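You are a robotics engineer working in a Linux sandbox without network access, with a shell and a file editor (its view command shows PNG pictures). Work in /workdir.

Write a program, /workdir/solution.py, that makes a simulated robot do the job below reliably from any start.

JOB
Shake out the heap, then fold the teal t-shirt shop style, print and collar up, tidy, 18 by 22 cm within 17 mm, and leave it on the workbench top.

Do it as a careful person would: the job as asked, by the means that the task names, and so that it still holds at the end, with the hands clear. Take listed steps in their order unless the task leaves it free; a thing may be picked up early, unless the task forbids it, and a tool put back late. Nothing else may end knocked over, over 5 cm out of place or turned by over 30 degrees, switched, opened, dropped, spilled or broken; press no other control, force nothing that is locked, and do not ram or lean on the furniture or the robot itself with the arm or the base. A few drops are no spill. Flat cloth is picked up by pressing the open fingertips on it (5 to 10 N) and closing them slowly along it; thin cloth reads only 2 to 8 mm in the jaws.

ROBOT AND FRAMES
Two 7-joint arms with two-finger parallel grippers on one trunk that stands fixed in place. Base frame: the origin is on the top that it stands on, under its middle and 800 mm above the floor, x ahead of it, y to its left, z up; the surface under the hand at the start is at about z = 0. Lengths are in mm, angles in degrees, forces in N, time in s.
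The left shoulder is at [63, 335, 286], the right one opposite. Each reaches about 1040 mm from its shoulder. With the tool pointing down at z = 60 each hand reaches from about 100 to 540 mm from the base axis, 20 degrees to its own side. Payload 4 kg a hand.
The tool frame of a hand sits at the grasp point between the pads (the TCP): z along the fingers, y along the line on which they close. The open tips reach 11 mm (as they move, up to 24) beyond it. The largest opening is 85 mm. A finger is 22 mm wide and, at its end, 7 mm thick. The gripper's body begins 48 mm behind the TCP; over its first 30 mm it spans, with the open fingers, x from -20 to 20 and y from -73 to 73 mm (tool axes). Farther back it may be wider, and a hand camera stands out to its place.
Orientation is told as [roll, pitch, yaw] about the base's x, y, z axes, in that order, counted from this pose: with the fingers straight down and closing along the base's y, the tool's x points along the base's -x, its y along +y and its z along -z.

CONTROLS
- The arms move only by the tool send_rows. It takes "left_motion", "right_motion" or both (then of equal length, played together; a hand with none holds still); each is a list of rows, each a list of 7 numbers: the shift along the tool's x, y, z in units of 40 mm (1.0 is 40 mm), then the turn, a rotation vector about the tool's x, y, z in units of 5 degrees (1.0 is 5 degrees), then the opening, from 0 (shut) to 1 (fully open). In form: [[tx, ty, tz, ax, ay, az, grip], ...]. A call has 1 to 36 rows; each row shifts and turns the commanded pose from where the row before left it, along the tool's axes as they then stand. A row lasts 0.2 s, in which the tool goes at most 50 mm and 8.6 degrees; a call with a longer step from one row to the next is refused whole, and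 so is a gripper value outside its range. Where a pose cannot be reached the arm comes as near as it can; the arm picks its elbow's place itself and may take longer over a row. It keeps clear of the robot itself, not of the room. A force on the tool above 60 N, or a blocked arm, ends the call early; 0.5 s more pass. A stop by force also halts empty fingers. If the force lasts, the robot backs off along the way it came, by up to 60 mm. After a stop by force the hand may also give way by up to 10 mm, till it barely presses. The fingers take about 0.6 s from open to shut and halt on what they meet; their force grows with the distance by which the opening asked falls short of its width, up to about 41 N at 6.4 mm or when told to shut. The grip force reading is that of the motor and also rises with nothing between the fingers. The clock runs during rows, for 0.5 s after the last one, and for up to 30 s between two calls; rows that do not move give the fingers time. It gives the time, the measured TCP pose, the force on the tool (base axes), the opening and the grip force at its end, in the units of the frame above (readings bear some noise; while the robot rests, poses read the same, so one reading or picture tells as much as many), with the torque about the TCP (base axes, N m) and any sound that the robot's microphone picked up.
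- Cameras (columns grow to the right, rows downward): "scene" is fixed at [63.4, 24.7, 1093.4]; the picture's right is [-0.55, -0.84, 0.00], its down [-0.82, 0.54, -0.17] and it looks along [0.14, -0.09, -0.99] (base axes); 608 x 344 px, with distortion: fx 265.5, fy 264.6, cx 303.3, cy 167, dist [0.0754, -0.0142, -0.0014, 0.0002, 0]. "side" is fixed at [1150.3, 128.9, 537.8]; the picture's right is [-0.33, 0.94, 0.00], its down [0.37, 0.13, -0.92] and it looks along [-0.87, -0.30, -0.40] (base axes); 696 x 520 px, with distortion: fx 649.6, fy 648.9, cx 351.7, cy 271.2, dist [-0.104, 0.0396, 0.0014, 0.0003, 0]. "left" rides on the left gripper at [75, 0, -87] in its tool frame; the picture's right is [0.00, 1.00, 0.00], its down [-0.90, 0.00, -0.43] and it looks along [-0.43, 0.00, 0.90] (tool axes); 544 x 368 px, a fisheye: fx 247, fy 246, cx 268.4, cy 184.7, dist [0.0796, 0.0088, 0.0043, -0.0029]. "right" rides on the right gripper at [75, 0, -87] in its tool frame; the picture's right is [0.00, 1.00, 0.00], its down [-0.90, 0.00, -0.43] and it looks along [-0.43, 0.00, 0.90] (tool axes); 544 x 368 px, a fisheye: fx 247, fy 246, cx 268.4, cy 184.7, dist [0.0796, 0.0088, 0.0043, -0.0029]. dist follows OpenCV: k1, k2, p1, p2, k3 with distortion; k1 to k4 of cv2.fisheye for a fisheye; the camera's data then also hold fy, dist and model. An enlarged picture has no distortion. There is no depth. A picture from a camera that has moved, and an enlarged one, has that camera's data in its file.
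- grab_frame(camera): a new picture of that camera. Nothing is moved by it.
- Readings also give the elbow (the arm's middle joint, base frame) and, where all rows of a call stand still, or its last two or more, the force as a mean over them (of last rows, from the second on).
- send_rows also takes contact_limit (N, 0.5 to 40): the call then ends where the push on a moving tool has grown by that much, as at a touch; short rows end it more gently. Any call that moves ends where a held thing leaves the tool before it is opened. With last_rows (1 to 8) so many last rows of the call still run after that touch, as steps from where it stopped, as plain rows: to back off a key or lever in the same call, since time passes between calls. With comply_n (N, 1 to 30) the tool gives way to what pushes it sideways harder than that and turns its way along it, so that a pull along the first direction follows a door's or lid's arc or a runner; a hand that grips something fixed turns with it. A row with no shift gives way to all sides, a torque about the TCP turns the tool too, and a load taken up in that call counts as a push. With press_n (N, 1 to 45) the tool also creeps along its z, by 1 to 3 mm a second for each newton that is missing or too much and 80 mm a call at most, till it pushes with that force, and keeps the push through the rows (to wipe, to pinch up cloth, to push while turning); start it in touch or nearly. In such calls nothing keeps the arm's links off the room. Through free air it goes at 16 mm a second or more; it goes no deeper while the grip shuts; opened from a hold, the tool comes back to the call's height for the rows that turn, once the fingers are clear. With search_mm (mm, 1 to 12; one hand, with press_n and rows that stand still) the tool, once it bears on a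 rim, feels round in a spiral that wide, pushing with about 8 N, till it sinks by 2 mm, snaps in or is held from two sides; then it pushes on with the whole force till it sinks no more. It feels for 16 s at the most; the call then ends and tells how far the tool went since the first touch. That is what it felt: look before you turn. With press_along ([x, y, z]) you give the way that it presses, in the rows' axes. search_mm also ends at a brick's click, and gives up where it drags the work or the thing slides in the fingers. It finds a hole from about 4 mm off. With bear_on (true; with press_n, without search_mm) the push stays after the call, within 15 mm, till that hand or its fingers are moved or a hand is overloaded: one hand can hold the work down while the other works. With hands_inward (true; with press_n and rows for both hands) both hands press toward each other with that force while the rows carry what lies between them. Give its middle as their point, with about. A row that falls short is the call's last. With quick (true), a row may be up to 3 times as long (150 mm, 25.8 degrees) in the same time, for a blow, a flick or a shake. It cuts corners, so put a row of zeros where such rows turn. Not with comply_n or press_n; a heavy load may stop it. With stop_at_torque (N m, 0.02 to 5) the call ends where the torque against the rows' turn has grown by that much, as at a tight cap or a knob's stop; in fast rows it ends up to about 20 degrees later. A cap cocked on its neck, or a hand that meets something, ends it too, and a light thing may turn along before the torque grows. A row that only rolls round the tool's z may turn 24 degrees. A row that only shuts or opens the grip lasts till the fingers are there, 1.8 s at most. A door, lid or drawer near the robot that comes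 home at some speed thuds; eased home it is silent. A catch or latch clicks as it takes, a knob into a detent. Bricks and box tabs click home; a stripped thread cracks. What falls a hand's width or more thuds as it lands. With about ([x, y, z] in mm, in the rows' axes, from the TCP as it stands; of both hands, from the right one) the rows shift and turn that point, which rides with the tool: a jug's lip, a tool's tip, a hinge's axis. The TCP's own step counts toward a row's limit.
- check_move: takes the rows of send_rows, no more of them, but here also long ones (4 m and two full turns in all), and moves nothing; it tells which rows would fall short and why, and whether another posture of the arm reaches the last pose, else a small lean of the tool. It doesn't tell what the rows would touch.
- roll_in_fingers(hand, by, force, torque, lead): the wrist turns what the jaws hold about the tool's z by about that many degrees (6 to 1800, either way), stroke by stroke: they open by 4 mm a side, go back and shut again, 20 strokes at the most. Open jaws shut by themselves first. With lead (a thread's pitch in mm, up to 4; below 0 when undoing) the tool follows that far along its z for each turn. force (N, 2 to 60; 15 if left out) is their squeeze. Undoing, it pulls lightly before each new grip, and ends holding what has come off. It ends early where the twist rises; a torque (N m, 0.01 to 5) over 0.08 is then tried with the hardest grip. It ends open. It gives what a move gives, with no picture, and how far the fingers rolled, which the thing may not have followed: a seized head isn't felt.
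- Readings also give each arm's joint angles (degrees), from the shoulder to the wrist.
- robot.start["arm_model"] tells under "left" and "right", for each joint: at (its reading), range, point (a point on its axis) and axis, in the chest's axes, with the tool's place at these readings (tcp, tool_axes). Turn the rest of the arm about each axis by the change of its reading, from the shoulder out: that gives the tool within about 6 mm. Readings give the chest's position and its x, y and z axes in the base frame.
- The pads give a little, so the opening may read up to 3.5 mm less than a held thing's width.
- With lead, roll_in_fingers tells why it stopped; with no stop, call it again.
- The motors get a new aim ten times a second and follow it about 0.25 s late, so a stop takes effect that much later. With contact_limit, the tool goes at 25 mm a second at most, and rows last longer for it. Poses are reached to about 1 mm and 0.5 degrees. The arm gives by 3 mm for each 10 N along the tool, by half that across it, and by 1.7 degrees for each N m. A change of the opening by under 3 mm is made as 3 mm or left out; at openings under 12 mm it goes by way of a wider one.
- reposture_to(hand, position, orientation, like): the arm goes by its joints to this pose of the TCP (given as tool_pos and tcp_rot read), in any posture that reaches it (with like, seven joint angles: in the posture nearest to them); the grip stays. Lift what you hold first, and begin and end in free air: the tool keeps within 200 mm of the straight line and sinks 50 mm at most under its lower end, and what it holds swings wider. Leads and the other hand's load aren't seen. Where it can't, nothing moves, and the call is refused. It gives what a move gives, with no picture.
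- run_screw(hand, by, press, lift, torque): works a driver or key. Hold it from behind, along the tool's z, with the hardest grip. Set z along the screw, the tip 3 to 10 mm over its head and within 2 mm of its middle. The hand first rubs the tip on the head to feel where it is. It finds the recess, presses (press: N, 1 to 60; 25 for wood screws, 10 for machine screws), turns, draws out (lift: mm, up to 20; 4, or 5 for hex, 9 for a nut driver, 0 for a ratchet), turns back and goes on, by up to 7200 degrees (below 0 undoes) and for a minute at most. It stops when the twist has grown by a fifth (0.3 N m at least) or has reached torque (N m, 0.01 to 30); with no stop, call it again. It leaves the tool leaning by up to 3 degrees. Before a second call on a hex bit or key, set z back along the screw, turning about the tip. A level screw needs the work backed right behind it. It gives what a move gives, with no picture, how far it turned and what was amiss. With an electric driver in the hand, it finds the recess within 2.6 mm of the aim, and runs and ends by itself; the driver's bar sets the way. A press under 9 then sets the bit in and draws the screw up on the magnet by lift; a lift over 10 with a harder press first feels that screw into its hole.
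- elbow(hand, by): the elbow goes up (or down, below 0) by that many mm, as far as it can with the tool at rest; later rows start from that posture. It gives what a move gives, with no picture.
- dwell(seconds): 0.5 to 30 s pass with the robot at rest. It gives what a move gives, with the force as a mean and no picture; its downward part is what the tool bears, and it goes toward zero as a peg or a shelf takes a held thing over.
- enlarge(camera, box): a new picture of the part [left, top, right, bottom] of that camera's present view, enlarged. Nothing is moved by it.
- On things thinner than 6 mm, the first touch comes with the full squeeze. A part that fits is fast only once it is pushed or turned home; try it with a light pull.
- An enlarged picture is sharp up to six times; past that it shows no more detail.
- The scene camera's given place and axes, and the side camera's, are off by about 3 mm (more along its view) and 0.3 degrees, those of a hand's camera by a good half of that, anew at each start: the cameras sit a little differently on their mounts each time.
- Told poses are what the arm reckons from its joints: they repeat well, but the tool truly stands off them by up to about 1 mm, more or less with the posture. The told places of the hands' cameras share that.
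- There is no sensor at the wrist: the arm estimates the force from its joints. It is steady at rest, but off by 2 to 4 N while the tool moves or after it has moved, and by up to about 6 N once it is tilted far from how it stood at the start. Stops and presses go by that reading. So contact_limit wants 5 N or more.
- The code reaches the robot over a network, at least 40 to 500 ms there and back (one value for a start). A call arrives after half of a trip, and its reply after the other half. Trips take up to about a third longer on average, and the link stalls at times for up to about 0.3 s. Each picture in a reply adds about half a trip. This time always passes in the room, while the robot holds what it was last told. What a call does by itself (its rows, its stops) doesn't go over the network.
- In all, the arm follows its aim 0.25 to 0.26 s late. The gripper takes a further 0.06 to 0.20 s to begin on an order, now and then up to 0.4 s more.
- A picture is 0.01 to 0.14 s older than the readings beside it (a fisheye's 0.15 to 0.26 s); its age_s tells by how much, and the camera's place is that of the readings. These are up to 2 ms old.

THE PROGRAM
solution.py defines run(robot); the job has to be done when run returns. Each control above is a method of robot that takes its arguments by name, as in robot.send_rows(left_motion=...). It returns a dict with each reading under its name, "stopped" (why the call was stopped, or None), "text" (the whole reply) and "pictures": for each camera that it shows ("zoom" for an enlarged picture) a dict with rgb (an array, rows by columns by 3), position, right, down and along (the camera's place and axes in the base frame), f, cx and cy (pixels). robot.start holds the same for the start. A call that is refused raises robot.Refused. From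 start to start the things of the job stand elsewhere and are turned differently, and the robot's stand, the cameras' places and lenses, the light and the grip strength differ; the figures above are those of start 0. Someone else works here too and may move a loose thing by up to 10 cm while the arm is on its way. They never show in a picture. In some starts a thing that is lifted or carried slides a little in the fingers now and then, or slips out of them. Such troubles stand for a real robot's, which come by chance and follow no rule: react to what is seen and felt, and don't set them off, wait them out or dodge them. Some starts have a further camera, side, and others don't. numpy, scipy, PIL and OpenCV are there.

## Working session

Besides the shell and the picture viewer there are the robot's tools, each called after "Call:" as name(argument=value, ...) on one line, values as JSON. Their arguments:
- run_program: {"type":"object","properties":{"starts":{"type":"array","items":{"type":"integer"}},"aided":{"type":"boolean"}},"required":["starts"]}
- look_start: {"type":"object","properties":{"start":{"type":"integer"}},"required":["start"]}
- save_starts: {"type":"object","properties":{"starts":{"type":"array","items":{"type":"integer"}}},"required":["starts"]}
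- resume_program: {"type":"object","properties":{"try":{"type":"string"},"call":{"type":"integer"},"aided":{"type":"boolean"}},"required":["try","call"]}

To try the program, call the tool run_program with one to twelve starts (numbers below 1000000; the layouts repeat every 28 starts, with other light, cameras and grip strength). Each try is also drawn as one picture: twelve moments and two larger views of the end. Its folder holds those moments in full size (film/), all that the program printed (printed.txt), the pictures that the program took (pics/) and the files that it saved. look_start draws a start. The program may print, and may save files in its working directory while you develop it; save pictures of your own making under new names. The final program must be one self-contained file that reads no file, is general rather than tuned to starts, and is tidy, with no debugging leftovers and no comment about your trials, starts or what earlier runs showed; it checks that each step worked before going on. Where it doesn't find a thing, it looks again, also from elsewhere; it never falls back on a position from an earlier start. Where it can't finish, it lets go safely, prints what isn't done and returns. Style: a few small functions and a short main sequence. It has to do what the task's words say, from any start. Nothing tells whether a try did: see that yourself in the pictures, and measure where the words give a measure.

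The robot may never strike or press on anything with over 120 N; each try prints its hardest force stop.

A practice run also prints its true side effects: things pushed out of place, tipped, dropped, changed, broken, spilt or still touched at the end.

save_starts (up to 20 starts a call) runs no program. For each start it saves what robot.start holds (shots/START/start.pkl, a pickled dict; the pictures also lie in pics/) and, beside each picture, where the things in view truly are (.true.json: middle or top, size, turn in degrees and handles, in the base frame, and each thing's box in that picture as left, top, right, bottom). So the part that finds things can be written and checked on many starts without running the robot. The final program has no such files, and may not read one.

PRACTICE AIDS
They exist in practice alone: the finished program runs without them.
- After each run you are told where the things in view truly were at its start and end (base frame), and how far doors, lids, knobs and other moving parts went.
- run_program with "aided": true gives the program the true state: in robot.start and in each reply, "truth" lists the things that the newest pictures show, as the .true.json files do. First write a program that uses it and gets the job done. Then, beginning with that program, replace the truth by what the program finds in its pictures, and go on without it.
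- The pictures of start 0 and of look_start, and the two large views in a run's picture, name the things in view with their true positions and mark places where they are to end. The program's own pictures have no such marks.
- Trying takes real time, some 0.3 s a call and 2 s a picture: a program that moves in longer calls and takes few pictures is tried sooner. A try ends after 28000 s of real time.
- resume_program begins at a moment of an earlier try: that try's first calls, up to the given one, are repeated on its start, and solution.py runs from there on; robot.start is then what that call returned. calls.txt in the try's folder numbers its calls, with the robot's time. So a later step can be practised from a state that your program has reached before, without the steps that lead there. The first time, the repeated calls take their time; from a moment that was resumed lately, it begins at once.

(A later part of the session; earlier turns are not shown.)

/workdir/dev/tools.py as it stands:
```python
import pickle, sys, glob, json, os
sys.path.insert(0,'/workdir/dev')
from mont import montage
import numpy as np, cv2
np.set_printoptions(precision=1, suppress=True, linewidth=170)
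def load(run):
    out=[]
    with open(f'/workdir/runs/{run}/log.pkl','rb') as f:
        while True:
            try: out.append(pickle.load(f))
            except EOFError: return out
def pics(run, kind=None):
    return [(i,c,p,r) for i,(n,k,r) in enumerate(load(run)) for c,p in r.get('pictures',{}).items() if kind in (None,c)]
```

Call:
run_program(starts=[0,3,5,12,4,7,10,11,2,16,6,9], aided=true)

```text
start 0: the program ran to its end; ended at 360 s after 124 calls; force stops 0; side effects: none; picture: runs/011_start0/film.png
truly, at the start (base frame, mm): workbench top top [11.0, -46.0, 0.0], turned 135.0 degrees; teal t-shirt middle [549.0, -244.0, 32.0], its own corners (two of the hem, then the upper outer ends) [[594.0, -179.0, 1.0], [555.0, -241.0, 1.0], [440.0, -222.0, 1.0], [643.0, -248.0, 1.0]], the middle of its top edge [479.0, -296.0, 5.0], 21% lying open; test block middle [527.0, -520.0, 34.0], turned 123.0 degrees; short bolt middle [425.0, -623.0, 70.0], turned 143.0 degrees; bench scale tare button middle [646.0, -588.0, 19.0], slid to -0.0 (shut 0.0, open 2.0); test block middle [435.0, -640.0, 34.0], turned 143.0 degrees; bench scale middle [624.0, -688.0, 9.0], turned 135.0 degrees
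truly, at the end (base frame, mm): workbench top top [11.0, -46.0, 0.0], turned 135.0 degrees; teal t-shirt middle [292.0, -261.0, 7.0], its own corners (two of the hem, then the upper outer ends) [[486.0, -374.0, 26.0], [226.0, -426.0, 22.0], [123.0, -243.0, 10.0], [395.0, -87.0, 19.0]], the middle of its top edge [222.0, -83.0, 10.0], 79% lying open; short bolt middle [425.0, -623.0, 70.0], turned 143.0 degrees; sash bolt middle [192.0, -790.0, 236.0], slid to -0.0 (shut 0.0, open 22.0); test block middle [527.0, -520.0, 34.0], turned 123.0 degrees; test block middle [435.0, -640.0, 34.0], turned 143.0 degrees
truly, parts that move: bench scale tare button slides from 0 (shut) to 2 (open) mm: -0 at the start, -0 to -0 on the way, -0 at the end; sash bolt slides from 0 (shut) to 22 (open) mm: -0 at the start, -0 to -0 on the way, -0 at the end; sash lever turns from 0 (shut) to 80 (open) degrees: -0 at the start, -0 to -0 on the way, -0 at the end; gauge slider slides from 0 (shut) to 130 (open) mm: 0 at the start, 0 to 0 on the way, 0 at the end; vise release button slides from 0 (shut) to 6 (open) mm: -0 at the start, -0 to -0 on the way, -0 at the end; vise jaw slides from 0 (shut) to 97 (open) mm: 61.6 at the start, 61.6 to 61.6 on the way, 61.6 at the end; vise handle turns from 0 (shut) to 360 (open) degrees: 0 at the start, 0 to 0 on the way, 0 at the end
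variant 0 0 0 0 0
Starting a step over: a hand fell short of its aim
Not done: the shirt does not lie flat

start 3: the program ran to its end; ended at 336 s after 113 calls; force stops 0; side effects: none; picture: runs/011_start3/film.png
truly, at the start (base frame, mm): workbench top top [11.0, -46.0, 0.0], turned 135.0 degrees; teal t-shirt middle [582.0, -325.0, 32.0], its own corners (two of the hem, then the upper outer ends) [[654.0, -291.0, 1.0], [589.0, -326.0, 1.0], [499.0, -252.0, 1.0], [662.0, -376.0, 1.0]], the middle of its top edge [495.0, -335.0, 5.0], 21% lying open; test block middle [527.0, -520.0, 34.0], turned 123.0 degrees; short bolt middle [425.0, -623.0, 70.0], turned 143.0 degrees; bench scale tare button middle [646.0, -588.0, 19.0], slid to -0.0 (shut 0.0, open 2.0); test block middle [435.0, -640.0, 34.0], turned 143.0 degrees; bench scale middle [624.0, -688.0, 9.0], turned 135.0 degrees
truly, at the end (base frame, mm): workbench top top [11.0, -46.0, 0.0], turned 135.0 degrees; teal t-shirt middle [329.0, -252.0, 5.0], its own corners (two of the hem, then the upper outer ends) [[504.0, -412.0, 16.0], [207.0, -456.0, 18.0], [168.0, -165.0, 21.0], [470.0, -103.0, 19.0]], the middle of its top edge [307.0, -55.0, 5.0], 85% lying open
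truly, parts that move: bench scale tare button slides from 0 (shut) to 2 (open) mm: -0 at the start, -0 to -0 on the way, -0 at the end; vise release button slides from 0 (shut) to 6 (open) mm: -0 at the start, -0 to -0 on the way, -0 at the end; vise jaw slides from 0 (shut) to 97 (open) mm: 61.6 at the start, 61.6 to 61.6 on the way, 61.6 at the end; sash lever turns from 0 (shut) to 80 (open) degrees: -0 at the start, -0 to -0 on the way, -0 at the end; vise handle turns from 0 (shut) to 360 (open) degrees: 0 at the start, 0 to 0 on the way, 0 at the end; gauge slider slides from 0 (shut) to 130 (open) mm: 0 at the start, 0 to 0 on the way, 0 at the end; sash bolt slides from 0 (shut) to 22 (open) mm: -0 at the start, -0 to -0 on the way, -0 at the end
variant 3 190 0 25 0
Not done: the shirt does not lie flat

start 5: the program ran to its end; ended at 382 s after 133 calls; force stops 0; side effects: none; picture: runs/011_start5/film.png
truly, at the start (base frame, mm): workbench top top [11.0, -46.0, 0.0], turned 135.0 degrees; teal t-shirt middle [586.0, -296.0, 32.0], its own corners (two of the hem, then the upper outer ends) [[633.0, -232.0, 1.0], [593.0, -293.0, 1.0], [478.0, -271.0, 1.0], [680.0, -303.0, 1.0]], the middle of its top edge [514.0, -346.0, 5.0], 21% lying open; test block middle [527.0, -520.0, 34.0], turned 123.0 degrees; short bolt middle [425.0, -623.0, 70.0], turned 143.0 degrees; test block middle [435.0, -640.0, 34.0], turned 143.0 degrees; bench scale tare button middle [646.0, -588.0, 19.0], slid to -0.0 (shut 0.0, open 2.0); bench scale middle [624.0, -688.0, 9.0], turned 135.0 degrees; sash bolt middle [192.0, -790.0, 236.0], slid to -0.0 (shut 0.0, open 22.0)
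truly, at the end (base frame, mm): workbench top top [11.0, -46.0, 0.0], turned 135.0 degrees; teal t-shirt middle [274.0, -274.0, 6.0], its own corners (two of the hem, then the upper outer ends) [[516.0, -318.0, 2.0], [376.0, -57.0, 10.0], [88.0, -104.0, 13.0], [323.0, -510.0, 14.0]], the middle of its top edge [279.0, -262.0, 6.0], 70% lying open
truly, parts that move: bench scale tare button slides from 0 (shut) to 2 (open) mm: -0 at the start, -0 to -0 on the way, -0 at the end; sash bolt slides from 0 (shut) to 22 (open) mm: -0 at the start, -0 to -0 on the way, -0 at the end; vise release button slides from 0 (shut) to 6 (open) mm: -0 at the start, -0 to -0 on the way, -0 at the end; vise jaw slides from 0 (shut) to 97 (open) mm: 61.6 at the start, 61.6 to 61.6 on the way, 61.6 at the end; vise handle turns from 0 (shut) to 360 (open) degrees: 0 at the start, 0 to 0 on the way, 0 at the end; sash lever turns from 0 (shut) to 80 (open) degrees: -0 at the start, -0 to -0 on the way, -0 at the end; gauge slider slides from 0 (shut) to 130 (open) mm: 0 at the start, 0 to 0 on the way, 0 at the end
variant 5 190 0 40 0
Not done: the shirt does not lie flat

start 12: the program ran to its end; ended at 380 s after 137 calls; force stops 0; side effects: none; picture: runs/011_start12/film.png
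truly, at the start (base frame, mm): workbench top top [11.0, -46.0, 0.0], turned 135.0 degrees; teal t-shirt middle [614.0, -310.0, 32.0], its own corners (two of the hem, then the upper outer ends) [[669.0, -253.0, 1.0], [621.0, -308.0, 1.0], [511.0, -270.0, 1.0], [706.0, -330.0, 1.0]], the middle of its top edge [536.0, -350.0, 5.0], 21% lying open; test block middle [527.0, -520.0, 34.0], turned 123.0 degrees; short bolt middle [425.0, -623.0, 70.0], turned 143.0 degrees; test block middle [435.0, -640.0, 34.0], turned 143.0 degrees; bench scale tare button middle [646.0, -588.0, 19.0], slid to -0.0 (shut 0.0, open 2.0); bench scale middle [624.0, -688.0, 9.0], turned 135.0 degrees
truly, at the end (base frame, mm): workbench top top [11.0, -46.0, 0.0], turned 135.0 degrees; teal t-shirt middle [277.0, -246.0, 6.0], its own corners (two of the hem, then the upper outer ends) [[524.0, -203.0, 3.0], [307.0, -10.0, 3.0], [73.0, -131.0, 6.0], [352.0, -419.0, 26.0]], the middle of its top edge [286.0, -258.0, 6.0], 70% lying open
truly, parts that move: bench scale tare button slides from 0 (shut) to 2 (open) mm: -0 at the start, -0 to -0 on the way, -0 at the end; sash bolt slides from 0 (shut) to 22 (open) mm: -0 at the start, -0 to -0 on the way, -0 at the end; vise release button slides from 0 (shut) to 6 (open) mm: -0 at the start, -0 to -0 on the way, -0 at the end; sash lever turns from 0 (shut) to 80 (open) degrees: -0 at the start, -0 to -0 on the way, -0 at the end; vise jaw slides from 0 (shut) to 97 (open) mm: 61.6 at the start, 61.6 to 61.6 on the way, 61.6 at the end; vise handle turns from 0 (shut) to 360 (open) degrees: 0 at the start, 0 to 0 on the way, 0 at the end; gauge slider slides from 0 (shut) to 130 (open) mm: 0 at the start, 0 to 0 on the way,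 0 at the end
variant 12 0 25 25 16
Not done: the shirt does not lie flat

start 4: the program ran to its end; ended at 433 s after 140 calls; force stops 0; side effects: none; picture: runs/011_start4/film.png
truly, at the start (base frame, mm): workbench top top [-60.0, 25.0, 0.0], turned 135.0 degrees; teal t-shirt middle [496.0, -242.0, 32.0], its own corners (two of the hem, then the upper outer ends) [[540.0, -176.0, 1.0], [502.0, -239.0, 1.0], [387.0, -222.0, 1.0], [590.0, -244.0, 1.0]], the middle of its top edge [427.0, -296.0, 5.0], 20% lying open; test block middle [456.0, -449.0, 34.0], turned 123.0 degrees; short bolt middle [355.0, -553.0, 70.0], turned 143.0 degrees; bench scale tare button middle [576.0, -518.0, 19.0], slid to -0.0 (shut 0.0, open 2.0); test block middle [364.0, -569.0, 34.0], turned 143.0 degrees; bench scale middle [554.0, -617.0, 9.0], turned 135.0 degrees
truly, at the end (base frame, mm): workbench top top [-60.0, 25.0, 0.0], turned 135.0 degrees; teal t-shirt middle [343.0, -321.0, 13.0], its own corners (two of the hem, then the upper outer ends) [[420.0, -379.0, 7.0], [332.0, -398.0, 9.0], [320.0, -378.0, 13.0], [308.0, -359.0, 25.0]], the middle of its top edge [402.0, -419.0, 2.0], 27% lying open; short bolt middle [355.0, -553.0, 70.0], turned 143.0 degrees; test block middle [456.0, -449.0, 34.0], turned 123.0 degrees; test block middle [364.0, -569.0, 34.0], turned 143.0 degrees
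truly, parts that move: bench scale tare button slides from 0 (shut) to 2 (open) mm: -0 at the start, -0 to -0 on the way, -0 at the end; sash bolt slides from 0 (shut) to 22 (open) mm: -0 at the start, -0 to -0 on the way, -0 at the end; gauge slider slides from 0 (shut) to 130 (open) mm: 0 at the start, 0 to 0 on the way, 0 at the end; sash lever turns from 0 (shut) to 80 (open) degrees: -0 at the start, -0 to -0 on the way, -0 at the end; vise release button slides from 0 (shut) to 6 (open) mm: -0 at the start, -0 to -0 on the way, -0 at the end; vise jaw slides from 0 (shut) to 97 (open) mm: 61.6 at the start, 61.6 to 61.6 on the way, 61.6 at the end; vise handle turns from 0 (shut) to 360 (open) degrees: 0 at the start, 0 to 0 on the way, 0 at the end
variant 4 190 0 0 16
Folded to 183 by 221 mm. True

start 7: the program ran to its end; ended at 630 s after 173 calls; force stops 0; side effects: none; picture: runs/011_start7/film.png
truly, at the start (base frame, mm): workbench top top [-60.0, 25.0, 0.0], turned 135.0 degrees; teal t-shirt middle [511.0, -254.0, 32.0], its own corners (two of the hem, then the upper outer ends) [[557.0, -189.0, 1.0], [518.0, -250.0, 1.0], [403.0, -230.0, 1.0], [605.0, -259.0, 1.0]], the middle of its top edge [440.0, -304.0, 5.0], 21% lying open; test block middle [456.0, -449.0, 34.0], turned 123.0 degrees; short bolt middle [355.0, -553.0, 70.0], turned 143.0 degrees; bench scale tare button middle [576.0, -518.0, 19.0], slid to -0.0 (shut 0.0, open 2.0); test block middle [364.0, -569.0, 34.0], turned 143.0 degrees; bench scale middle [554.0, -617.0, 9.0], turned 135.0 degrees
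truly, at the end (base frame, mm): workbench top top [-60.0, 25.0, 0.0], turned 135.0 degrees; teal t-shirt middle [337.0, -199.0, 8.0], its own corners (two of the hem, then the upper outer ends) [[165.0, -54.0, 19.0], [235.0, -19.0, 22.0], [406.0, -257.0, 31.0], [431.0, -233.0, 12.0]], the middle of its top edge [465.0, -348.0, 2.0], 51% lying open; short bolt middle [355.0, -553.0, 70.0], turned 143.0 degrees; test block middle [449.0, -441.0, 34.0], turned 122.0 degrees
truly, parts that move: bench scale tare button slides from 0 (shut) to 2 (open) mm: -0 at the start, -0 to -0 on the way, -0 at the end; sash bolt slides from 0 (shut) to 22 (open) mm: -0 at the start, -0 to -0 on the way, -0 at the end; gauge slider slides from 0 (shut) to 130 (open) mm: 0 at the start, 0 to 0 on the way, 0 at the end; sash lever turns from 0 (shut) to 80 (open) degrees: -0 at the start, -0 to -0 on the way, -0 at the end; vise release button slides from 0 (shut) to 6 (open) mm: -0 at the start, -0 to -0 on the way, -0 at the end; vise jaw slides from 0 (shut) to 97 (open) mm: 61.6 at the start, 61.6 to 61.6 on the way, 61.6 at the end; vise handle turns from 0 (shut) to 360 (open) degrees: 0 at the start, 0 to 0 on the way, 0 at the end
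variant 7 0 0 40 16
Starting a fold over: a hand fell short of its aim
Starting a fold over: a hand fell short of its aim
Starting a fold over: a hand fell short of its aim
Starting a fold over: the fingers closed on nothing
Not done: the folds did not come out tidy

start 10: the program ran to its end; ended at 424 s after 143 calls; force stops 0; side effects: none; picture: runs/011_start10/film.png
truly, at the start (base frame, mm): workbench top top [-60.0, 25.0, 0.0], turned 135.0 degrees; teal t-shirt middle [481.0, -174.0, 32.0], its own corners (two of the hem, then the upper outer ends) [[521.0, -105.0, 1.0], [487.0, -170.0, 1.0], [371.0, -160.0, 1.0], [575.0, -170.0, 1.0]], the middle of its top edge [415.0, -231.0, 5.0], 21% lying open; test block middle [456.0, -449.0, 34.0], turned 123.0 degrees; short bolt middle [355.0, -553.0, 70.0], turned 143.0 degrees; bench scale tare button middle [576.0, -518.0, 19.0], slid to -0.0 (shut 0.0, open 2.0); test block middle [364.0, -569.0, 34.0], turned 143.0 degrees; bench scale middle [554.0, -617.0, 9.0], turned 135.0 degrees
truly, at the end (base frame, mm): workbench top top [-60.0, 25.0, 0.0], turned 135.0 degrees; teal t-shirt middle [294.0, -322.0, 22.0], its own corners (two of the hem, then the upper outer ends) [[381.0, -349.0, 31.0], [341.0, -428.0, 9.0], [311.0, -382.0, 17.0], [348.0, -297.0, 9.0]], the middle of its top edge [325.0, -311.0, 83.0], 26% lying open; short bolt middle [355.0, -553.0, 70.0], turned 143.0 degrees; sash bolt middle [121.0, -719.0, 236.0], slid to -0.0 (shut 0.0, open 22.0); test block middle [364.0, -569.0, 34.0], turned 143.0 degrees; gauge slider middle [349.0, -837.0, 202.0], slid to 0.0 (shut 0.0, open 130.0); test block middle [456.0, -449.0, 34.0], turned 123.0 degrees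; sash lever middle [142.0, -735.0, 117.0], turned to -0.0 degrees (shut 0.0, open 80.0)
truly, parts that move: bench scale tare button slides from 0 (shut) to 2 (open) mm: -0 at the start, -0 to -0 on the way, -0 at the end; sash bolt slides from 0 (shut) to 22 (open) mm: -0 at the start, -0 to -0 on the way, -0 at the end; gauge slider slides from 0 (shut) to 130 (open) mm: 0 at the start, 0 to 0 on the way, 0 at the end; sash lever turns from 0 (shut) to 80 (open) degrees: -0 at the start, -0 to -0 on the way, -0 at the end; vise release button slides from 0 (shut) to 6 (open) mm: -0 at the start, -0 to -0 on the way, -0 at the end; vise jaw slides from 0 (shut) to 97 (open) mm: 61.6 at the start, 61.6 to 61.6 on the way, 61.6 at the end; vise handle turns from 0 (shut) to 360 (open) degrees: 0 at the start, 0 to 0 on the way, 0 at the end
variant 10 190 25 25 0
Starting a fold over: stopped in row 7 (right hand): the arm was blocked (upper arm on something outsi
Folded to 180 by 206 mm. False

start 11: the program ran to its end; ended at 628 s after 172 calls; force stops 0; side effects: none; picture: runs/011_start11/film.png
truly, at the start (base frame, mm): workbench top top [-60.0, 25.0, 0.0], turned 135.0 degrees; teal t-shirt middle [519.0, -224.0, 32.0], its own corners (two of the hem, then the upper outer ends) [[582.0, -175.0, 1.0], [527.0, -223.0, 1.0], [422.0, -171.0, 1.0], [608.0, -256.0, 1.0]], the middle of its top edge [437.0, -253.0, 5.0], 21% lying open; test block middle [456.0, -449.0, 34.0], turned 123.0 degrees; bench scale tare button middle [576.0, -518.0, 19.0], slid to -0.0 (shut 0.0, open 2.0); short bolt middle [355.0, -553.0, 70.0], turned 143.0 degrees; test block middle [364.0, -569.0, 34.0], turned 143.0 degrees; bench scale middle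 [554.0, -617.0, 9.0], turned 135.0 degrees
truly, at the end (base frame, mm): workbench top top [-60.0, 25.0, 0.0], turned 135.0 degrees; teal t-shirt middle [333.0, -200.0, 8.0], its own corners (two of the hem, then the upper outer ends) [[163.0, -47.0, 16.0], [236.0, -2.0, 17.0], [430.0, -247.0, 27.0], [385.0, -286.0, 9.0]], the middle of its top edge [455.0, -354.0, 2.0], 49% lying open
truly, parts that move: bench scale tare button slides from 0 (shut) to 2 (open) mm: -0 at the start, -0 to -0 on the way, -0 at the end; sash bolt slides from 0 (shut) to 22 (open) mm: -0 at the start, -0 to -0 on the way, -0 at the end; gauge slider slides from 0 (shut) to 130 (open) mm: 0 at the start, 0 to 0 on the way, 0 at the end; sash lever turns from 0 (shut) to 80 (open) degrees: -0 at the start, -0 to -0 on the way, -0 at the end; vise release button slides from 0 (shut) to 6 (open) mm: -0 at the start, -0 to -0 on the way, -0 at the end; vise jaw slides from 0 (shut) to 97 (open) mm: 61.6 at the start, 61.6 to 61.6 on the way, 61.6 at the end; vise handle turns from 0 (shut) to 360 (open) degrees: 0 at the start, 0 to 0 on the way, 0 at the end
variant 11 0 25 0 0
Starting a fold over: the fingers closed on nothing
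Starting a fold over: the fingers closed on nothing
Starting a fold over: a hand fell short of its aim
Starting a fold over: a hand fell short of its aim
Not done: the folds did not come out tidy

start 2: the program ran to its end; ended at 339 s after 110 calls; force stops 0; side effects: none; picture: runs/011_start2/film.png
truly, at the start (base frame, mm): workbench top top [378.0, 414.0, 0.0], turned 45.0 degrees; teal t-shirt middle [123.0, -67.0, 32.0], its own corners (two of the hem, then the upper outer ends) [[180.0, -122.0, 1.0], [125.0, -74.0, 1.0], [162.0, 36.0, 1.0], [104.0, -160.0, 1.0]], the middle of its top edge [83.0, 10.0, 5.0], 21% lying open; parts bin middle [339.0, 596.0, 38.0], turned 43.0 degrees; vise release button middle [182.0, 557.0, 48.0], slid to -0.0 (shut 0.0, open 6.0)
truly, at the end (base frame, mm): workbench top top [378.0, 414.0, 0.0], turned 45.0 degrees; teal t-shirt middle [345.0, 256.0, 5.0], its own corners (two of the hem, then the upper outer ends) [[229.0, 462.0, 12.0], [510.0, 375.0, 20.0], [548.0, 118.0, 6.0], [107.0, 190.0, 7.0]], the middle of its top edge [307.0, 58.0, 2.0], 86% lying open
truly, parts that move: vise release button slides from 0 (shut) to 6 (open) mm: -0 at the start, -0 to -0 on the way, -0 at the end; bench scale tare button slides from 0 (shut) to 2 (open) mm: -0 at the start, -0 to -0 on the way, -0 at the end; vise handle turns from 0 (shut) to 360 (open) degrees: 0 at the start, 0 to 0 on the way, 0 at the end; vise jaw slides from 0 (shut) to 97 (open) mm: 61.6 at the start, 61.6 to 61.6 on the way, 61.6 at the end; sash bolt slides from 0 (shut) to 22 (open) mm: -0 at the start, -0 to -0 on the way, -0 at the end; sash lever turns from 0 (shut) to 80 (open) degrees: -0 at the start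, -0 to -0 on the way, -0 at the end
variant 2 190 0 25 16
Not done: the shirt does not lie flat

start 16: the program ran to its end; ended at 375 s after 118 calls; force stops 0; side effects: none; picture: runs/011_start16/film.png
truly, at the start (base frame, mm): workbench top top [187.0, 11.0, 0.0], turned -135.0 degrees; teal t-shirt middle [368.0, 545.0, 32.0], its own corners (two of the hem, then the upper outer ends) [[307.0, 596.0, 1.0], [365.0, 552.0, 1.0], [336.0, 439.0, 1.0], [380.0, 639.0, 1.0]], the middle of its top edge [413.0, 471.0, 5.0], 21% lying open; long bolt middle [480.0, -93.0, 89.0], turned -135.0 degrees; vise release button middle [384.0, -133.0, 48.0], slid to -0.0 (shut 0.0, open 6.0); test block middle [498.0, -86.0, 43.0], turned -135.0 degrees; vise jaw middle [467.0, -119.0, 33.0], slid to 61.6 (shut 0.0, open 97.0); parts bin middle [227.0, -172.0, 38.0], turned -137.0 degrees; vise handle middle [338.0, -247.0, 47.0], turned to 0.0 degrees (shut 0.0, open 360.0); test block middle [661.0, 527.0, 34.0], turned -147.0 degrees; bench scale tare button middle [730.0, 646.0, 19.0], slid to -0.0 (shut 0.0, open 2.0); short bolt middle [765.0, 426.0, 70.0], turned -127.0 degrees
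truly, at the end (base frame, mm): workbench top top [187.0, 11.0, 0.0], turned -135.0 degrees; teal t-shirt middle [288.0, 245.0, 6.0], its own corners (two of the hem, then the upper outer ends) [[337.0, 23.0, 5.0], [505.0, 259.0, 9.0], [424.0, 403.0, 8.0], [106.0, 150.0, 18.0]], the middle of its top edge [277.0, 201.0, 6.0], 65% lying open; long bolt middle [480.0, -93.0, 89.0], turned -135.0 degrees; vise release button middle [384.0, -133.0, 48.0], slid to -0.0 (shut 0.0, open 6.0); test block middle [498.0, -86.0, 43.0], turned -135.0 degrees; vise jaw middle [467.0, -119.0, 33.0], slid to 61.6 (shut 0.0, open 97.0)
truly, parts that move: vise release button slides from 0 (shut) to 6 (open) mm: -0 at the start, -0 to -0 on the way, -0 at the end; vise jaw slides from 0 (shut) to 97 (open) mm: 61.6 at the start, 61.6 to 61.6 on the way, 61.6 at the end; vise handle turns from 0 (shut) to 360 (open) degrees: 0 at the start, 0 to 0 on the way, 0 at the end; bench scale tare button slides from 0 (shut) to 2 (open) mm: -0 at the start, -0 to -0 on the way, -0 at the end; sash bolt slides from 0 (shut) to 22 (open) mm: -0 at the start, -0 to -0 on the way, -0 at the end; sash lever turns from 0 (shut) to 80 (open) degrees: -0 at the start, -0 to -0 on the way, -0 at the end
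variant 16 150 0 40 0
Not done: the shirt does not lie flat

start 6: the program ran to its end; ended at 366 s after 112 calls; force stops 0; side effects: none; picture: runs/011_start6/film.png
truly, at the start (base frame, mm): workbench top top [275.0, 240.0, 0.0], turned -90.0 degrees; teal t-shirt middle [77.0, 850.0, 32.0], its own corners (two of the hem, then the upper outer ends) [[-2.0, 856.0, 1.0], [71.0, 854.0, 1.0], [113.0, 745.0, 1.0], [34.0, 934.0, 1.0]], the middle of its top edge [157.0, 815.0, 5.0], 21% lying open; parts bin middle [432.0, 139.0, 38.0], turned -92.0 degrees; long bolt middle [555.0, 374.0, 89.0], turned -90.0 degrees; test block middle [563.0, 391.0, 43.0], turned -90.0 degrees; vise handle middle [564.0, 164.0, 47.0], turned to 0.0 degrees (shut 0.0, open 360.0); vise jaw middle [564.0, 346.0, 33.0], slid to 61.6 (shut 0.0, open 97.0); vise release button middle [516.0, 277.0, 48.0], slid to -0.0 (shut 0.0, open 6.0); sash bolt middle [673.0, 894.0, 236.0], slid to -0.0 (shut 0.0, open 22.0); parts bin middle [364.0, -340.0, 38.0], turned -90.0 degrees; short bolt middle [390.0, 942.0, 70.0], turned -82.0 degrees; medium bolt middle [352.0, -326.0, 8.0], turned -8.0 degrees
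truly, at the end (base frame, mm): workbench top top [275.0, 240.0, 0.0], turned -90.0 degrees; teal t-shirt middle [232.0, 28.0, 5.0], its own corners (two of the hem, then the upper outer ends) [[33.0, 198.0, 7.0], [326.0, 269.0, 10.0], [443.0, -19.0, 4.0], [131.0, -115.0, 1.0]], the middle of its top edge [277.0, -162.0, 2.0], 90% lying open; parts bin middle [427.0, 157.0, 38.0], turned -109.0 degrees; parts bin middle [364.0, -340.0, 38.0], turned -90.0 degrees
truly, parts that move: vise handle turns from 0 (shut) to 360 (open) degrees: 0 at the start, 0 to 0 on the way, 0 at the end; vise jaw slides from 0 (shut) to 97 (open) mm: 61.6 at the start, 61.6 to 61.6 on the way, 61.6 at the end; vise release button slides from 0 (shut) to 6 (open) mm: -0 at the start, -0 to -0 on the way, -0 at the end; sash bolt slides from 0 (shut) to 22 (open) mm: -0 at the start, -0 to -0 on the way, -0 at the end; bench scale tare button slides from 0 (shut) to 2 (open) mm: -0 at the start, -0 to -0 on the way, -0 at the end
variant 6 0 0 25 0
Not done: the shirt does not lie flat

start 9: the program ran to its end; ended at 368 s after 112 calls; force stops 0; side effects: none; picture: runs/011_start9/film.png
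truly, at the start (base frame, mm): workbench top top [275.0, 190.0, 0.0], turned -90.0 degrees; teal t-shirt middle [47.0, 808.0, 32.0], its own corners (two of the hem, then the upper outer ends) [[-31.0, 793.0, 1.0], [40.0, 810.0, 1.0], [109.0, 716.0, 1.0], [-18.0, 877.0, 1.0]], the middle of its top edge [133.0, 796.0, 5.0], 21% lying open; parts bin middle [432.0, 89.0, 38.0], turned -92.0 degrees; vise handle middle [564.0, 114.0, 47.0], turned to 0.0 degrees (shut 0.0, open 360.0); vise release button middle [516.0, 227.0, 48.0], slid to -0.0 (shut 0.0, open 6.0); long bolt middle [555.0, 324.0, 89.0], turned -90.0 degrees; vise jaw middle [564.0, 296.0, 33.0], slid to 61.6 (shut 0.0, open 97.0); test block middle [563.0, 341.0, 43.0], turned -90.0 degrees; sash bolt middle [673.0, 844.0, 236.0], slid to -0.0 (shut 0.0, open 22.0); short bolt middle [390.0, 892.0, 70.0], turned -82.0 degrees; test block middle [395.0, 910.0, 34.0], turned -82.0 degrees; sash lever middle [670.0, 870.0, 117.0], turned to -0.0 degrees (shut 0.0, open 80.0)
truly, at the end (base frame, mm): workbench top top [275.0, 190.0, 0.0], turned -90.0 degrees; teal t-shirt middle [262.0, 87.0, 7.0], its own corners (two of the hem, then the upper outer ends) [[435.0, -106.0, 2.0], [129.0, -128.0, 10.0], [105.0, 167.0, 1.0], [415.0, 153.0, 1.0]], the middle of its top edge [261.0, 289.0, 2.0], 83% lying open; long bolt middle [555.0, 324.0, 89.0], turned -90.0 degrees; vise release button middle [516.0, 227.0, 48.0], slid to -0.0 (shut 0.0, open 6.0)
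truly, parts that move: vise handle turns from 0 (shut) to 360 (open) degrees: 0 at the start, 0 to 0 on the way, 0 at the end; vise release button slides from 0 (shut) to 6 (open) mm: -0 at the start, -0 to -0 on the way, -0 at the end; vise jaw slides from 0 (shut) to 97 (open) mm: 61.6 at the start, 61.6 to 61.6 on the way, 61.6 at the end; sash bolt slides from 0 (shut) to 22 (open) mm: -0 at the start, -0 to -0 on the way, -0 at the end; sash lever turns from 0 (shut) to 80 (open) degrees: -0 at the start, -0 to -0 on the way, -0 at the end; bench scale tare button slides from 0 (shut) to 2 (open) mm: -0 at the start, -0 to -0 on the way, -0 at the end
variant 9 0 0 25 0
Not done: the shirt does not lie flat
```

```bash
cd /workdir; cat dev/sights.py dev/close.py; for s in 0 3 5 12 2 16; do echo == $s; grep 'NOTE\|REFUSED\|STOP=[^t]' runs/011_start$s/log.txt | grep -v ' grip \| option \|contact_limit' | cut -c1-130; done
```

```text
from tools import *
exec(''.join(open(f'dev/{n}.py').read() for n in ('motion','vision','shirt')))
def sight_of(f):
    text,pictures,mid,frame,truth,n=pickle.load(open(f,'rb')); v=View([],None); v.pictures=pictures
    return Sight(v,mid),v,text,frame,truth,n
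def draw(f,half=330,overlay=True):
    s,v,text,frame,truth,n=sight_of(f)
    g=Grid(s.middle,2*half,2*half/400); acc=np.zeros((g.count,g.count,3)); w=np.zeros((g.count,g.count,1))
    for (rgb,clear,_),(p,_) in zip(v.layers(g,4),v.pictures):
        k=clear[...,None]*(1 if p.get('model')=='fisheye' else .01); acc+=k*rgb; w+=k
    im=(acc/(w+1e-9)).astype(np.uint8)[...,::-1].copy()
    if overlay and frame is not None and not text.startswith('rect'):
        pts=along(OUTLINE,12); m=np.abs(s.depth_at(place(frame,pts)))<8
        for q,k in zip(g.cells(place(frame,pts)),m): cv2.circle(im,tuple(q.astype(int)),1,(0,255,0) if k else (0,0,255),-1)
    im=np.ascontiguousarray(np.rot90(im[::-1]))
    words=text.split()
    t=(f"{words[3]} f{words[7]}" if words[0]=='area' else text[5:17])+(f" o{truth.get('lies_open')} z{truth['top_z']:.0f}" if truth else '')
    cv2.putText(im,f"{f.split('start')[1].split('/')[0]} #{n} {t}",(4,22),0,0.7,(0,255,255),2)
    return im
if __name__=='__main__':
    cols=int(sys.argv[1]); ims=[]
    for run in sys.argv[2:]:
        run,_,sel=run.partition(':'); fs=sorted(glob.glob(f'runs/{run}/sight*.pkl'))
        if sel: fs=eval(f'fs[{sel}]')
        row=[draw(f) for f in fs]; ims+=row+[np.zeros_like(row[0])]*(-len(row)%cols)
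    montage(ims,'v/a.png',cols,1700//cols)
from sights import *
# args: cols half run:index[:camidx] ... shirt-frame aligned raw view from one hand camera
cols,half=int(sys.argv[1]),float(sys.argv[2]); ims=[]
for a in sys.argv[3:]:
    run,i,*rest=a.split(':'); f=sorted(glob.glob(f'runs/{run}/sight*.pkl'))[int(i)]
    s,v,text,frame,truth,n=sight_of(f); cy=float(rest[0]) if rest else -200; asp=float(rest[1]) if len(rest)>1 else 1
    x,y=np.meshgrid(np.arange(-half,half,1.),np.arange(cy+half*asp,cy-half*asp,-1.)); P=at(place(frame,np.stack([x,y],-1).reshape(-1,2)).reshape(x.shape+(2,)),4)
    im=np.zeros(x.shape+(3,),np.uint8); order=sorted(v.pictures,key=lambda pc:(pc[0].get('model')=='fisheye',cv2.remap(pc[1],project(pc[0],P).astype('f4'),None,0).sum()))
    for p,c in order:
        m=project(p,P).astype('f4'); k=cv2.remap(c,m,None,0)>0; im[k]=cv2.remap(p['rgb'],m,None,cv2.INTER_CUBIC)[k]
    im=np.clip(im[...,::-1]*(125/np.median(im[...,1][is_teal(im)])),0,255).astype(np.uint8).copy()
    for q in along(OUTLINE,14): cv2.circle(im,(int(q[0]+half),int(cy+half*asp-q[1])),1,(0,0,255),-1)
    for k,q in enumerate(truth['own_corners'] if truth else []):
        w=within(frame,np.array(q)[None])[0]; c=(int(w[0]+half),int(cy+half*asp-w[1])); cv2.circle(im,c,4,(255,0,255),-1); cv2.putText(im,f'{k}:{q[2]:.0f}',(c[0]+5,c[1]),0,0.5,(255,0,255),1)
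    cv2.putText(im,f"{run[9:]} #{n}",(4,22),0,0.7,(0,255,255),2); ims.append(im)
montage(ims,'v/a.png',cols,min(1700//cols,int(2*half)))
== 0
NOTE #12 t=28.6 area 26268 share 0.19 print 0 folding -
NOTE #12 t=28.6 body 0.04 low [-245. -181.] high [-11. -10.] folding [5284, 532, 930]
NOTE #12 t=28.6 sleeve hand 141 217 best place [ 440. -384. -142.] 97
NOTE #28 t=100.0 area 70600 share 0.35 print 0 folding -
NOTE #28 t=100.0 body 0.25 low [-230. -249.] high [214.  11.] folding [159, 158, 1247]
NOTE #28 t=100.0 spread cost 8 goal [ 224. -288.  135.]
NOTE #49 t=151.6 area 102112 share 0.63 print 0 folding -
NOTE #49 t=151.6 body 0.52 low [-233. -419.] high [239.   6.] folding [0, 660, 63]
NOTE #49 t=151.6 spread cost 11 goal [ 224. -336.  120.]
NOTE #70 t=201.8 area 97156 share 0.56 print 20 folding -
NOTE #70 t=201.8 body 0.70 low [-229. -425.] high [ 239. -113.] folding [75, 549, 2089]
NOTE #70 t=201.8 chosen [272. -48.  15.]
NOTE #90 t=259.2 area 137156 share 0.81 print 6412 folding -
NOTE #90 t=259.2 body 1.00 low [-210. -423.] high [215.  13.] folding [32, 68, 39]
NOTE #90 t=259.2 chosen [248. -24.  15.]
NOTE #110 t=330.0 area 112828 share 0.48 print 0 folding -
NOTE #110 t=330.0 body 0.56 low [-189. -373.] high [197.  11.] folding [27, 423, 52]
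NOTE #110 t=330.0 spread cost 41 goal [ 224. -288.  135.]
REFUSED reposture_to left [ 116. -247.  171.] it found no way there; nothing moved
NOTE #121 t=353.9 area 112308 share 0.48 print 0 folding -
NOTE #121 t=353.9 body 0.57 low [-189. -373.] high [197.  10.] folding [27, 403, 55]
== 3
NOTE #12 t=29.3 area 25228 share 0.19 print 0 folding -
NOTE #12 t=29.3 body 0.04 low [-244. -182.] high [-18. -10.] folding [8100, 346, 895]
NOTE #12 t=29.3 sleeve hand 136 201 best place [ 440. -384. -142.] 84
NOTE #28 t=85.4 area 41772 share 0.26 print 0 folding -
NOTE #28 t=85.4 body 0.41 low [-232. -426.] high [ 205. -258.] folding [720, 836, 1948]
NOTE #28 t=85.4 spread cost 5 goal [ 200. -312.  120.]
NOTE #48 t=135.8 area 99956 share 0.60 print 0 folding -
NOTE #48 t=135.8 body 0.53 low [-223. -411.] high [244.   8.] folding [31, 1883, 329]
NOTE #48 t=135.8 spread cost 12 goal [ 224. -288.  135.]
NOTE #69 t=185.3 area 93168 share 0.48 print 0 folding -
NOTE #69 t=185.3 body 0.65 low [-230. -420.] high [ 231. -125.] folding [159, 156, 1915]
NOTE #69 t=185.3 chosen [ 488. -384. -135.]
NOTE #89 t=265.7 area 133708 share 0.77 print 6620 folding -
NOTE #89 t=265.7 body 0.87 low [-250. -421.] high [184.  10.] folding [21, 14, 89]
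NOTE #89 t=265.7 chosen [296. -48.   8.]
NOTE #111 t=330.1 area 122540 share 0.58 print 0 folding -
NOTE #111 t=330.1 body 0.67 low [-186. -391.] high [195.  11.] folding [127, 44, 51]
== 5
NOTE #12 t=28.0 area 25936 share 0.19 print 0 folding -
NOTE #12 t=28.0 body 0.04 low [-245. -182.] high [-13. -11.] folding [6685, 620, 1819]
NOTE #12 t=28.0 sleeve hand 148 223 best place [ 440. -384. -142.] 86
NOTE #28 t=91.0 area 49284 share 0.27 print 0 folding -
NOTE #28 t=91.0 body 0.44 low [-173. -425.] high [ 267. -231.] folding [88, 99, 1285]
NOTE #28 t=91.0 spread cost 8 goal [ 224. -288.  135.]
NOTE #48 t=142.5 area 93116 share 0.52 print 0 folding -
NOTE #48 t=142.5 body 0.43 low [-204. -404.] high [246.  13.] folding [9, 624, 124]
NOTE #48 t=142.5 spread cost 10 goal [ 224. -288.  135.]
NOTE #69 t=194.9 area 97096 share 0.56 print 0 folding -
NOTE #69 t=194.9 body 0.72 low [-224. -420.] high [ 247. -118.] folding [285, 288, 1352]
NOTE #69 t=194.9 chosen [ 464. -360. -135.]
NOTE #89 t=265.7 area 135172 share 0.80 print 6316 folding -
NOTE #89 t=265.7 body 0.99 low [-211. -421.] high [210.  11.] folding [25, 26, 43]
NOTE #89 t=265.7 chosen [296. -48.   8.]
NOTE #110 t=326.2 area 128948 share 0.71 print 0 folding -
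NOTE #110 t=326.2 body 0.69 low [-230. -412.] high [236.  10.] folding [136, 38, 57]
NOTE #110 t=326.2 spread cost 12 goal [ 200. -312.  120.]
NOTE #131 t=376.3 area 99488 share 0.60 print 0 folding -
NOTE #131 t=376.3 body 0.72 low [-232. -419.] high [ 239. -112.] folding [180, 1208, 2467]
== 12
NOTE #12 t=28.1 area 26808 share 0.19 print 0 folding -
NOTE #12 t=28.1 body 0.04 low [-244. -183.] high [-10. -10.] folding [7841, 652, 1884]
NOTE #12 t=28.1 sleeve hand 142 227 best place [ 440. -384. -142.] 83
NOTE #28 t=83.8 area 46788 share 0.27 print 0 folding -
NOTE #28 t=83.8 body 0.44 low [-238. -442.] high [ 222. -252.] folding [724, 1040, 1898]
NOTE #28 t=83.8 spread cost 5 goal [ 200. -336.  120.]
NOTE #48 t=132.5 area 97080 share 0.58 print 0 folding -
NOTE #48 t=132.5 body 0.48 low [-230. -400.] high [244.   7.] folding [99, 1623, 535]
NOTE #48 t=132.5 spread cost 10 goal [ 200. -336.  120.]
NOTE #69 t=184.7 area 95672 share 0.50 print 0 folding -
NOTE #69 t=184.7 body 0.67 low [-227. -422.] high [ 246. -114.] folding [321, 1486, 3219]
NOTE #69 t=184.7 chosen [224. -24.  22.]
NOTE #89 t=241.8 area 137656 share 0.78 print 6412 folding -
NOTE #89 t=241.8 body 0.95 low [-211. -423.] high [194.  12.] folding [92, 75, 32]
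NOTE #89 t=241.8 chosen [272. -24.  15.]
NOTE #111 t=315.7 area 113528 share 0.52 print 0 folding -
NOTE #111 t=315.7 body 0.47 low [-241. -382.] high [181.   9.] folding [206, 91, 107]
NOTE #111 t=315.7 spread cost 20 goal [ 200. -288.  135.]
NOTE #135 t=374.3 area 101224 share 0.55 print 0 folding -
NOTE #135 t=374.3 body 0.71 low [-203. -420.] high [235. -98.] folding [117, 130, 1586]
== 2
NOTE #12 t=17.6 area 27776 share 0.19 print 0 folding -
NOTE #12 t=17.6 body 0.06 low [-243. -193.] high [-10.  -9.] folding [3646, 579, 2647]
NOTE #12 t=17.6 sleeve hand 138 213 best place [440. 384. -38.] 91
NOTE #28 t=79.5 area 39264 share 0.24 print 0 folding -
NOTE #28 t=79.5 body 0.39 low [-273. -433.] high [ 164. -273.] folding [470, 756, 1454]
NOTE #28 t=79.5 spread cost 10 goal [224. 288.  45.]
NOTE #48 t=131.3 area 99092 share 0.60 print 0 folding -
NOTE #48 t=131.3 body 0.52 low [-227. -410.] high [243.   8.] folding [47, 2283, 2659]
NOTE #48 t=131.3 spread cost 13 goal [224. 288.  45.]
NOTE #68 t=195.1 area 96424 share 0.50 print 0 folding -
NOTE #68 t=195.1 body 0.67 low [-228. -424.] high [ 242. -118.] folding [124, 64, 2025]
NOTE #68 t=195.1 chosen [440. 384. -38.]
NOTE #88 t=269.4 area 139192 share 0.87 print 6424 folding -
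NOTE #88 t=269.4 body 0.98 low [-243. -425.] high [198.  12.] folding [18, 24, 42]
NOTE #88 t=269.4 chosen [272.  48. 165.]
NOTE #108 t=332.3 area 124924 share 0.58 print 0 folding -
NOTE #108 t=332.3 body 0.58 low [-223. -392.] high [235.  16.] folding [95, 21, 95]
== 16
NOTE #12 t=30.7 area 26704 share 0.19 print 24 folding -
NOTE #12 t=30.7 body 0.04 low [-245. -184.] high [-12. -12.] folding [9255, 2093, 2247]
NOTE #12 t=30.7 sleeve hand 181 197 best place [440. 384. -38.] 85
NOTE #28 t=83.9 area 38092 share 0.27 print 1188 folding -
NOTE #28 t=83.9 body 0.18 low [-246. -209.] high [185.   9.] folding [6380, 249, 435]
NOTE #28 t=83.9 spread cost 5 goal [200. 312.  60.]
NOTE #49 t=142.2 area 98976 share 0.59 print 2360 folding -
NOTE #49 t=142.2 body 0.72 low [-230. -421.] high [231. -96.] folding [998, 218, 2383]
NOTE #49 t=142.2 chosen [296.  48. 172.]
#62 reposture_to t=216.2 real=751 hand=right position=[435, -70, 451] like=[16, 22, 0, 60, 0, 104, 104] STOP=stopped (right hand):
#64 send_rows t=226.2 real=760 left_motion=1 right_motion=1 STOP=stopped in row 1 (right hand): the arm was blocked (forearm on so
NOTE #70 t=231.7 area 118148 share 0.51 print 0 folding -
NOTE #70 t=231.7 body 0.72 low [-228. -424.] high [193. -31.] folding [44, 18, 38]
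NOTE #70 t=231.7 chosen [296.  48. 172.]
#87 reposture_to t=295.5 real=1049 hand=right position=[435, -70, 451] like=[16, 22, 0, 60, 0, 104, 104] STOP=stopped (right hand)
#89 send_rows t=304.7 real=1057 left_motion=1 right_motion=1 STOP=stopped in row 1 (right hand): the arm was blocked (forearm on s
NOTE #95 t=310.3 area 116860 share 0.49 print 0 folding -
NOTE #95 t=310.3 body 0.50 low [-198. -391.] high [189.  10.] folding [146, 2, 38]
NOTE #95 t=310.3 spread cost 12 goal [224. 288.  45.]
NOTE #116 t=367.8 area 90916 share 0.47 print 0 folding -
NOTE #116 t=367.8 body 0.63 low [-214. -422.] high [ 204. -109.] folding [761, 174, 1967]
```

```bash
cd /workdir && rm -f v/a.png; python3 dev/sights.py 6 011_start0:1:7 011_start3:1: 011_start5:1: 011_start12:1: 011_start2:1: 011_start16:1:
```

```text
(no output)
```

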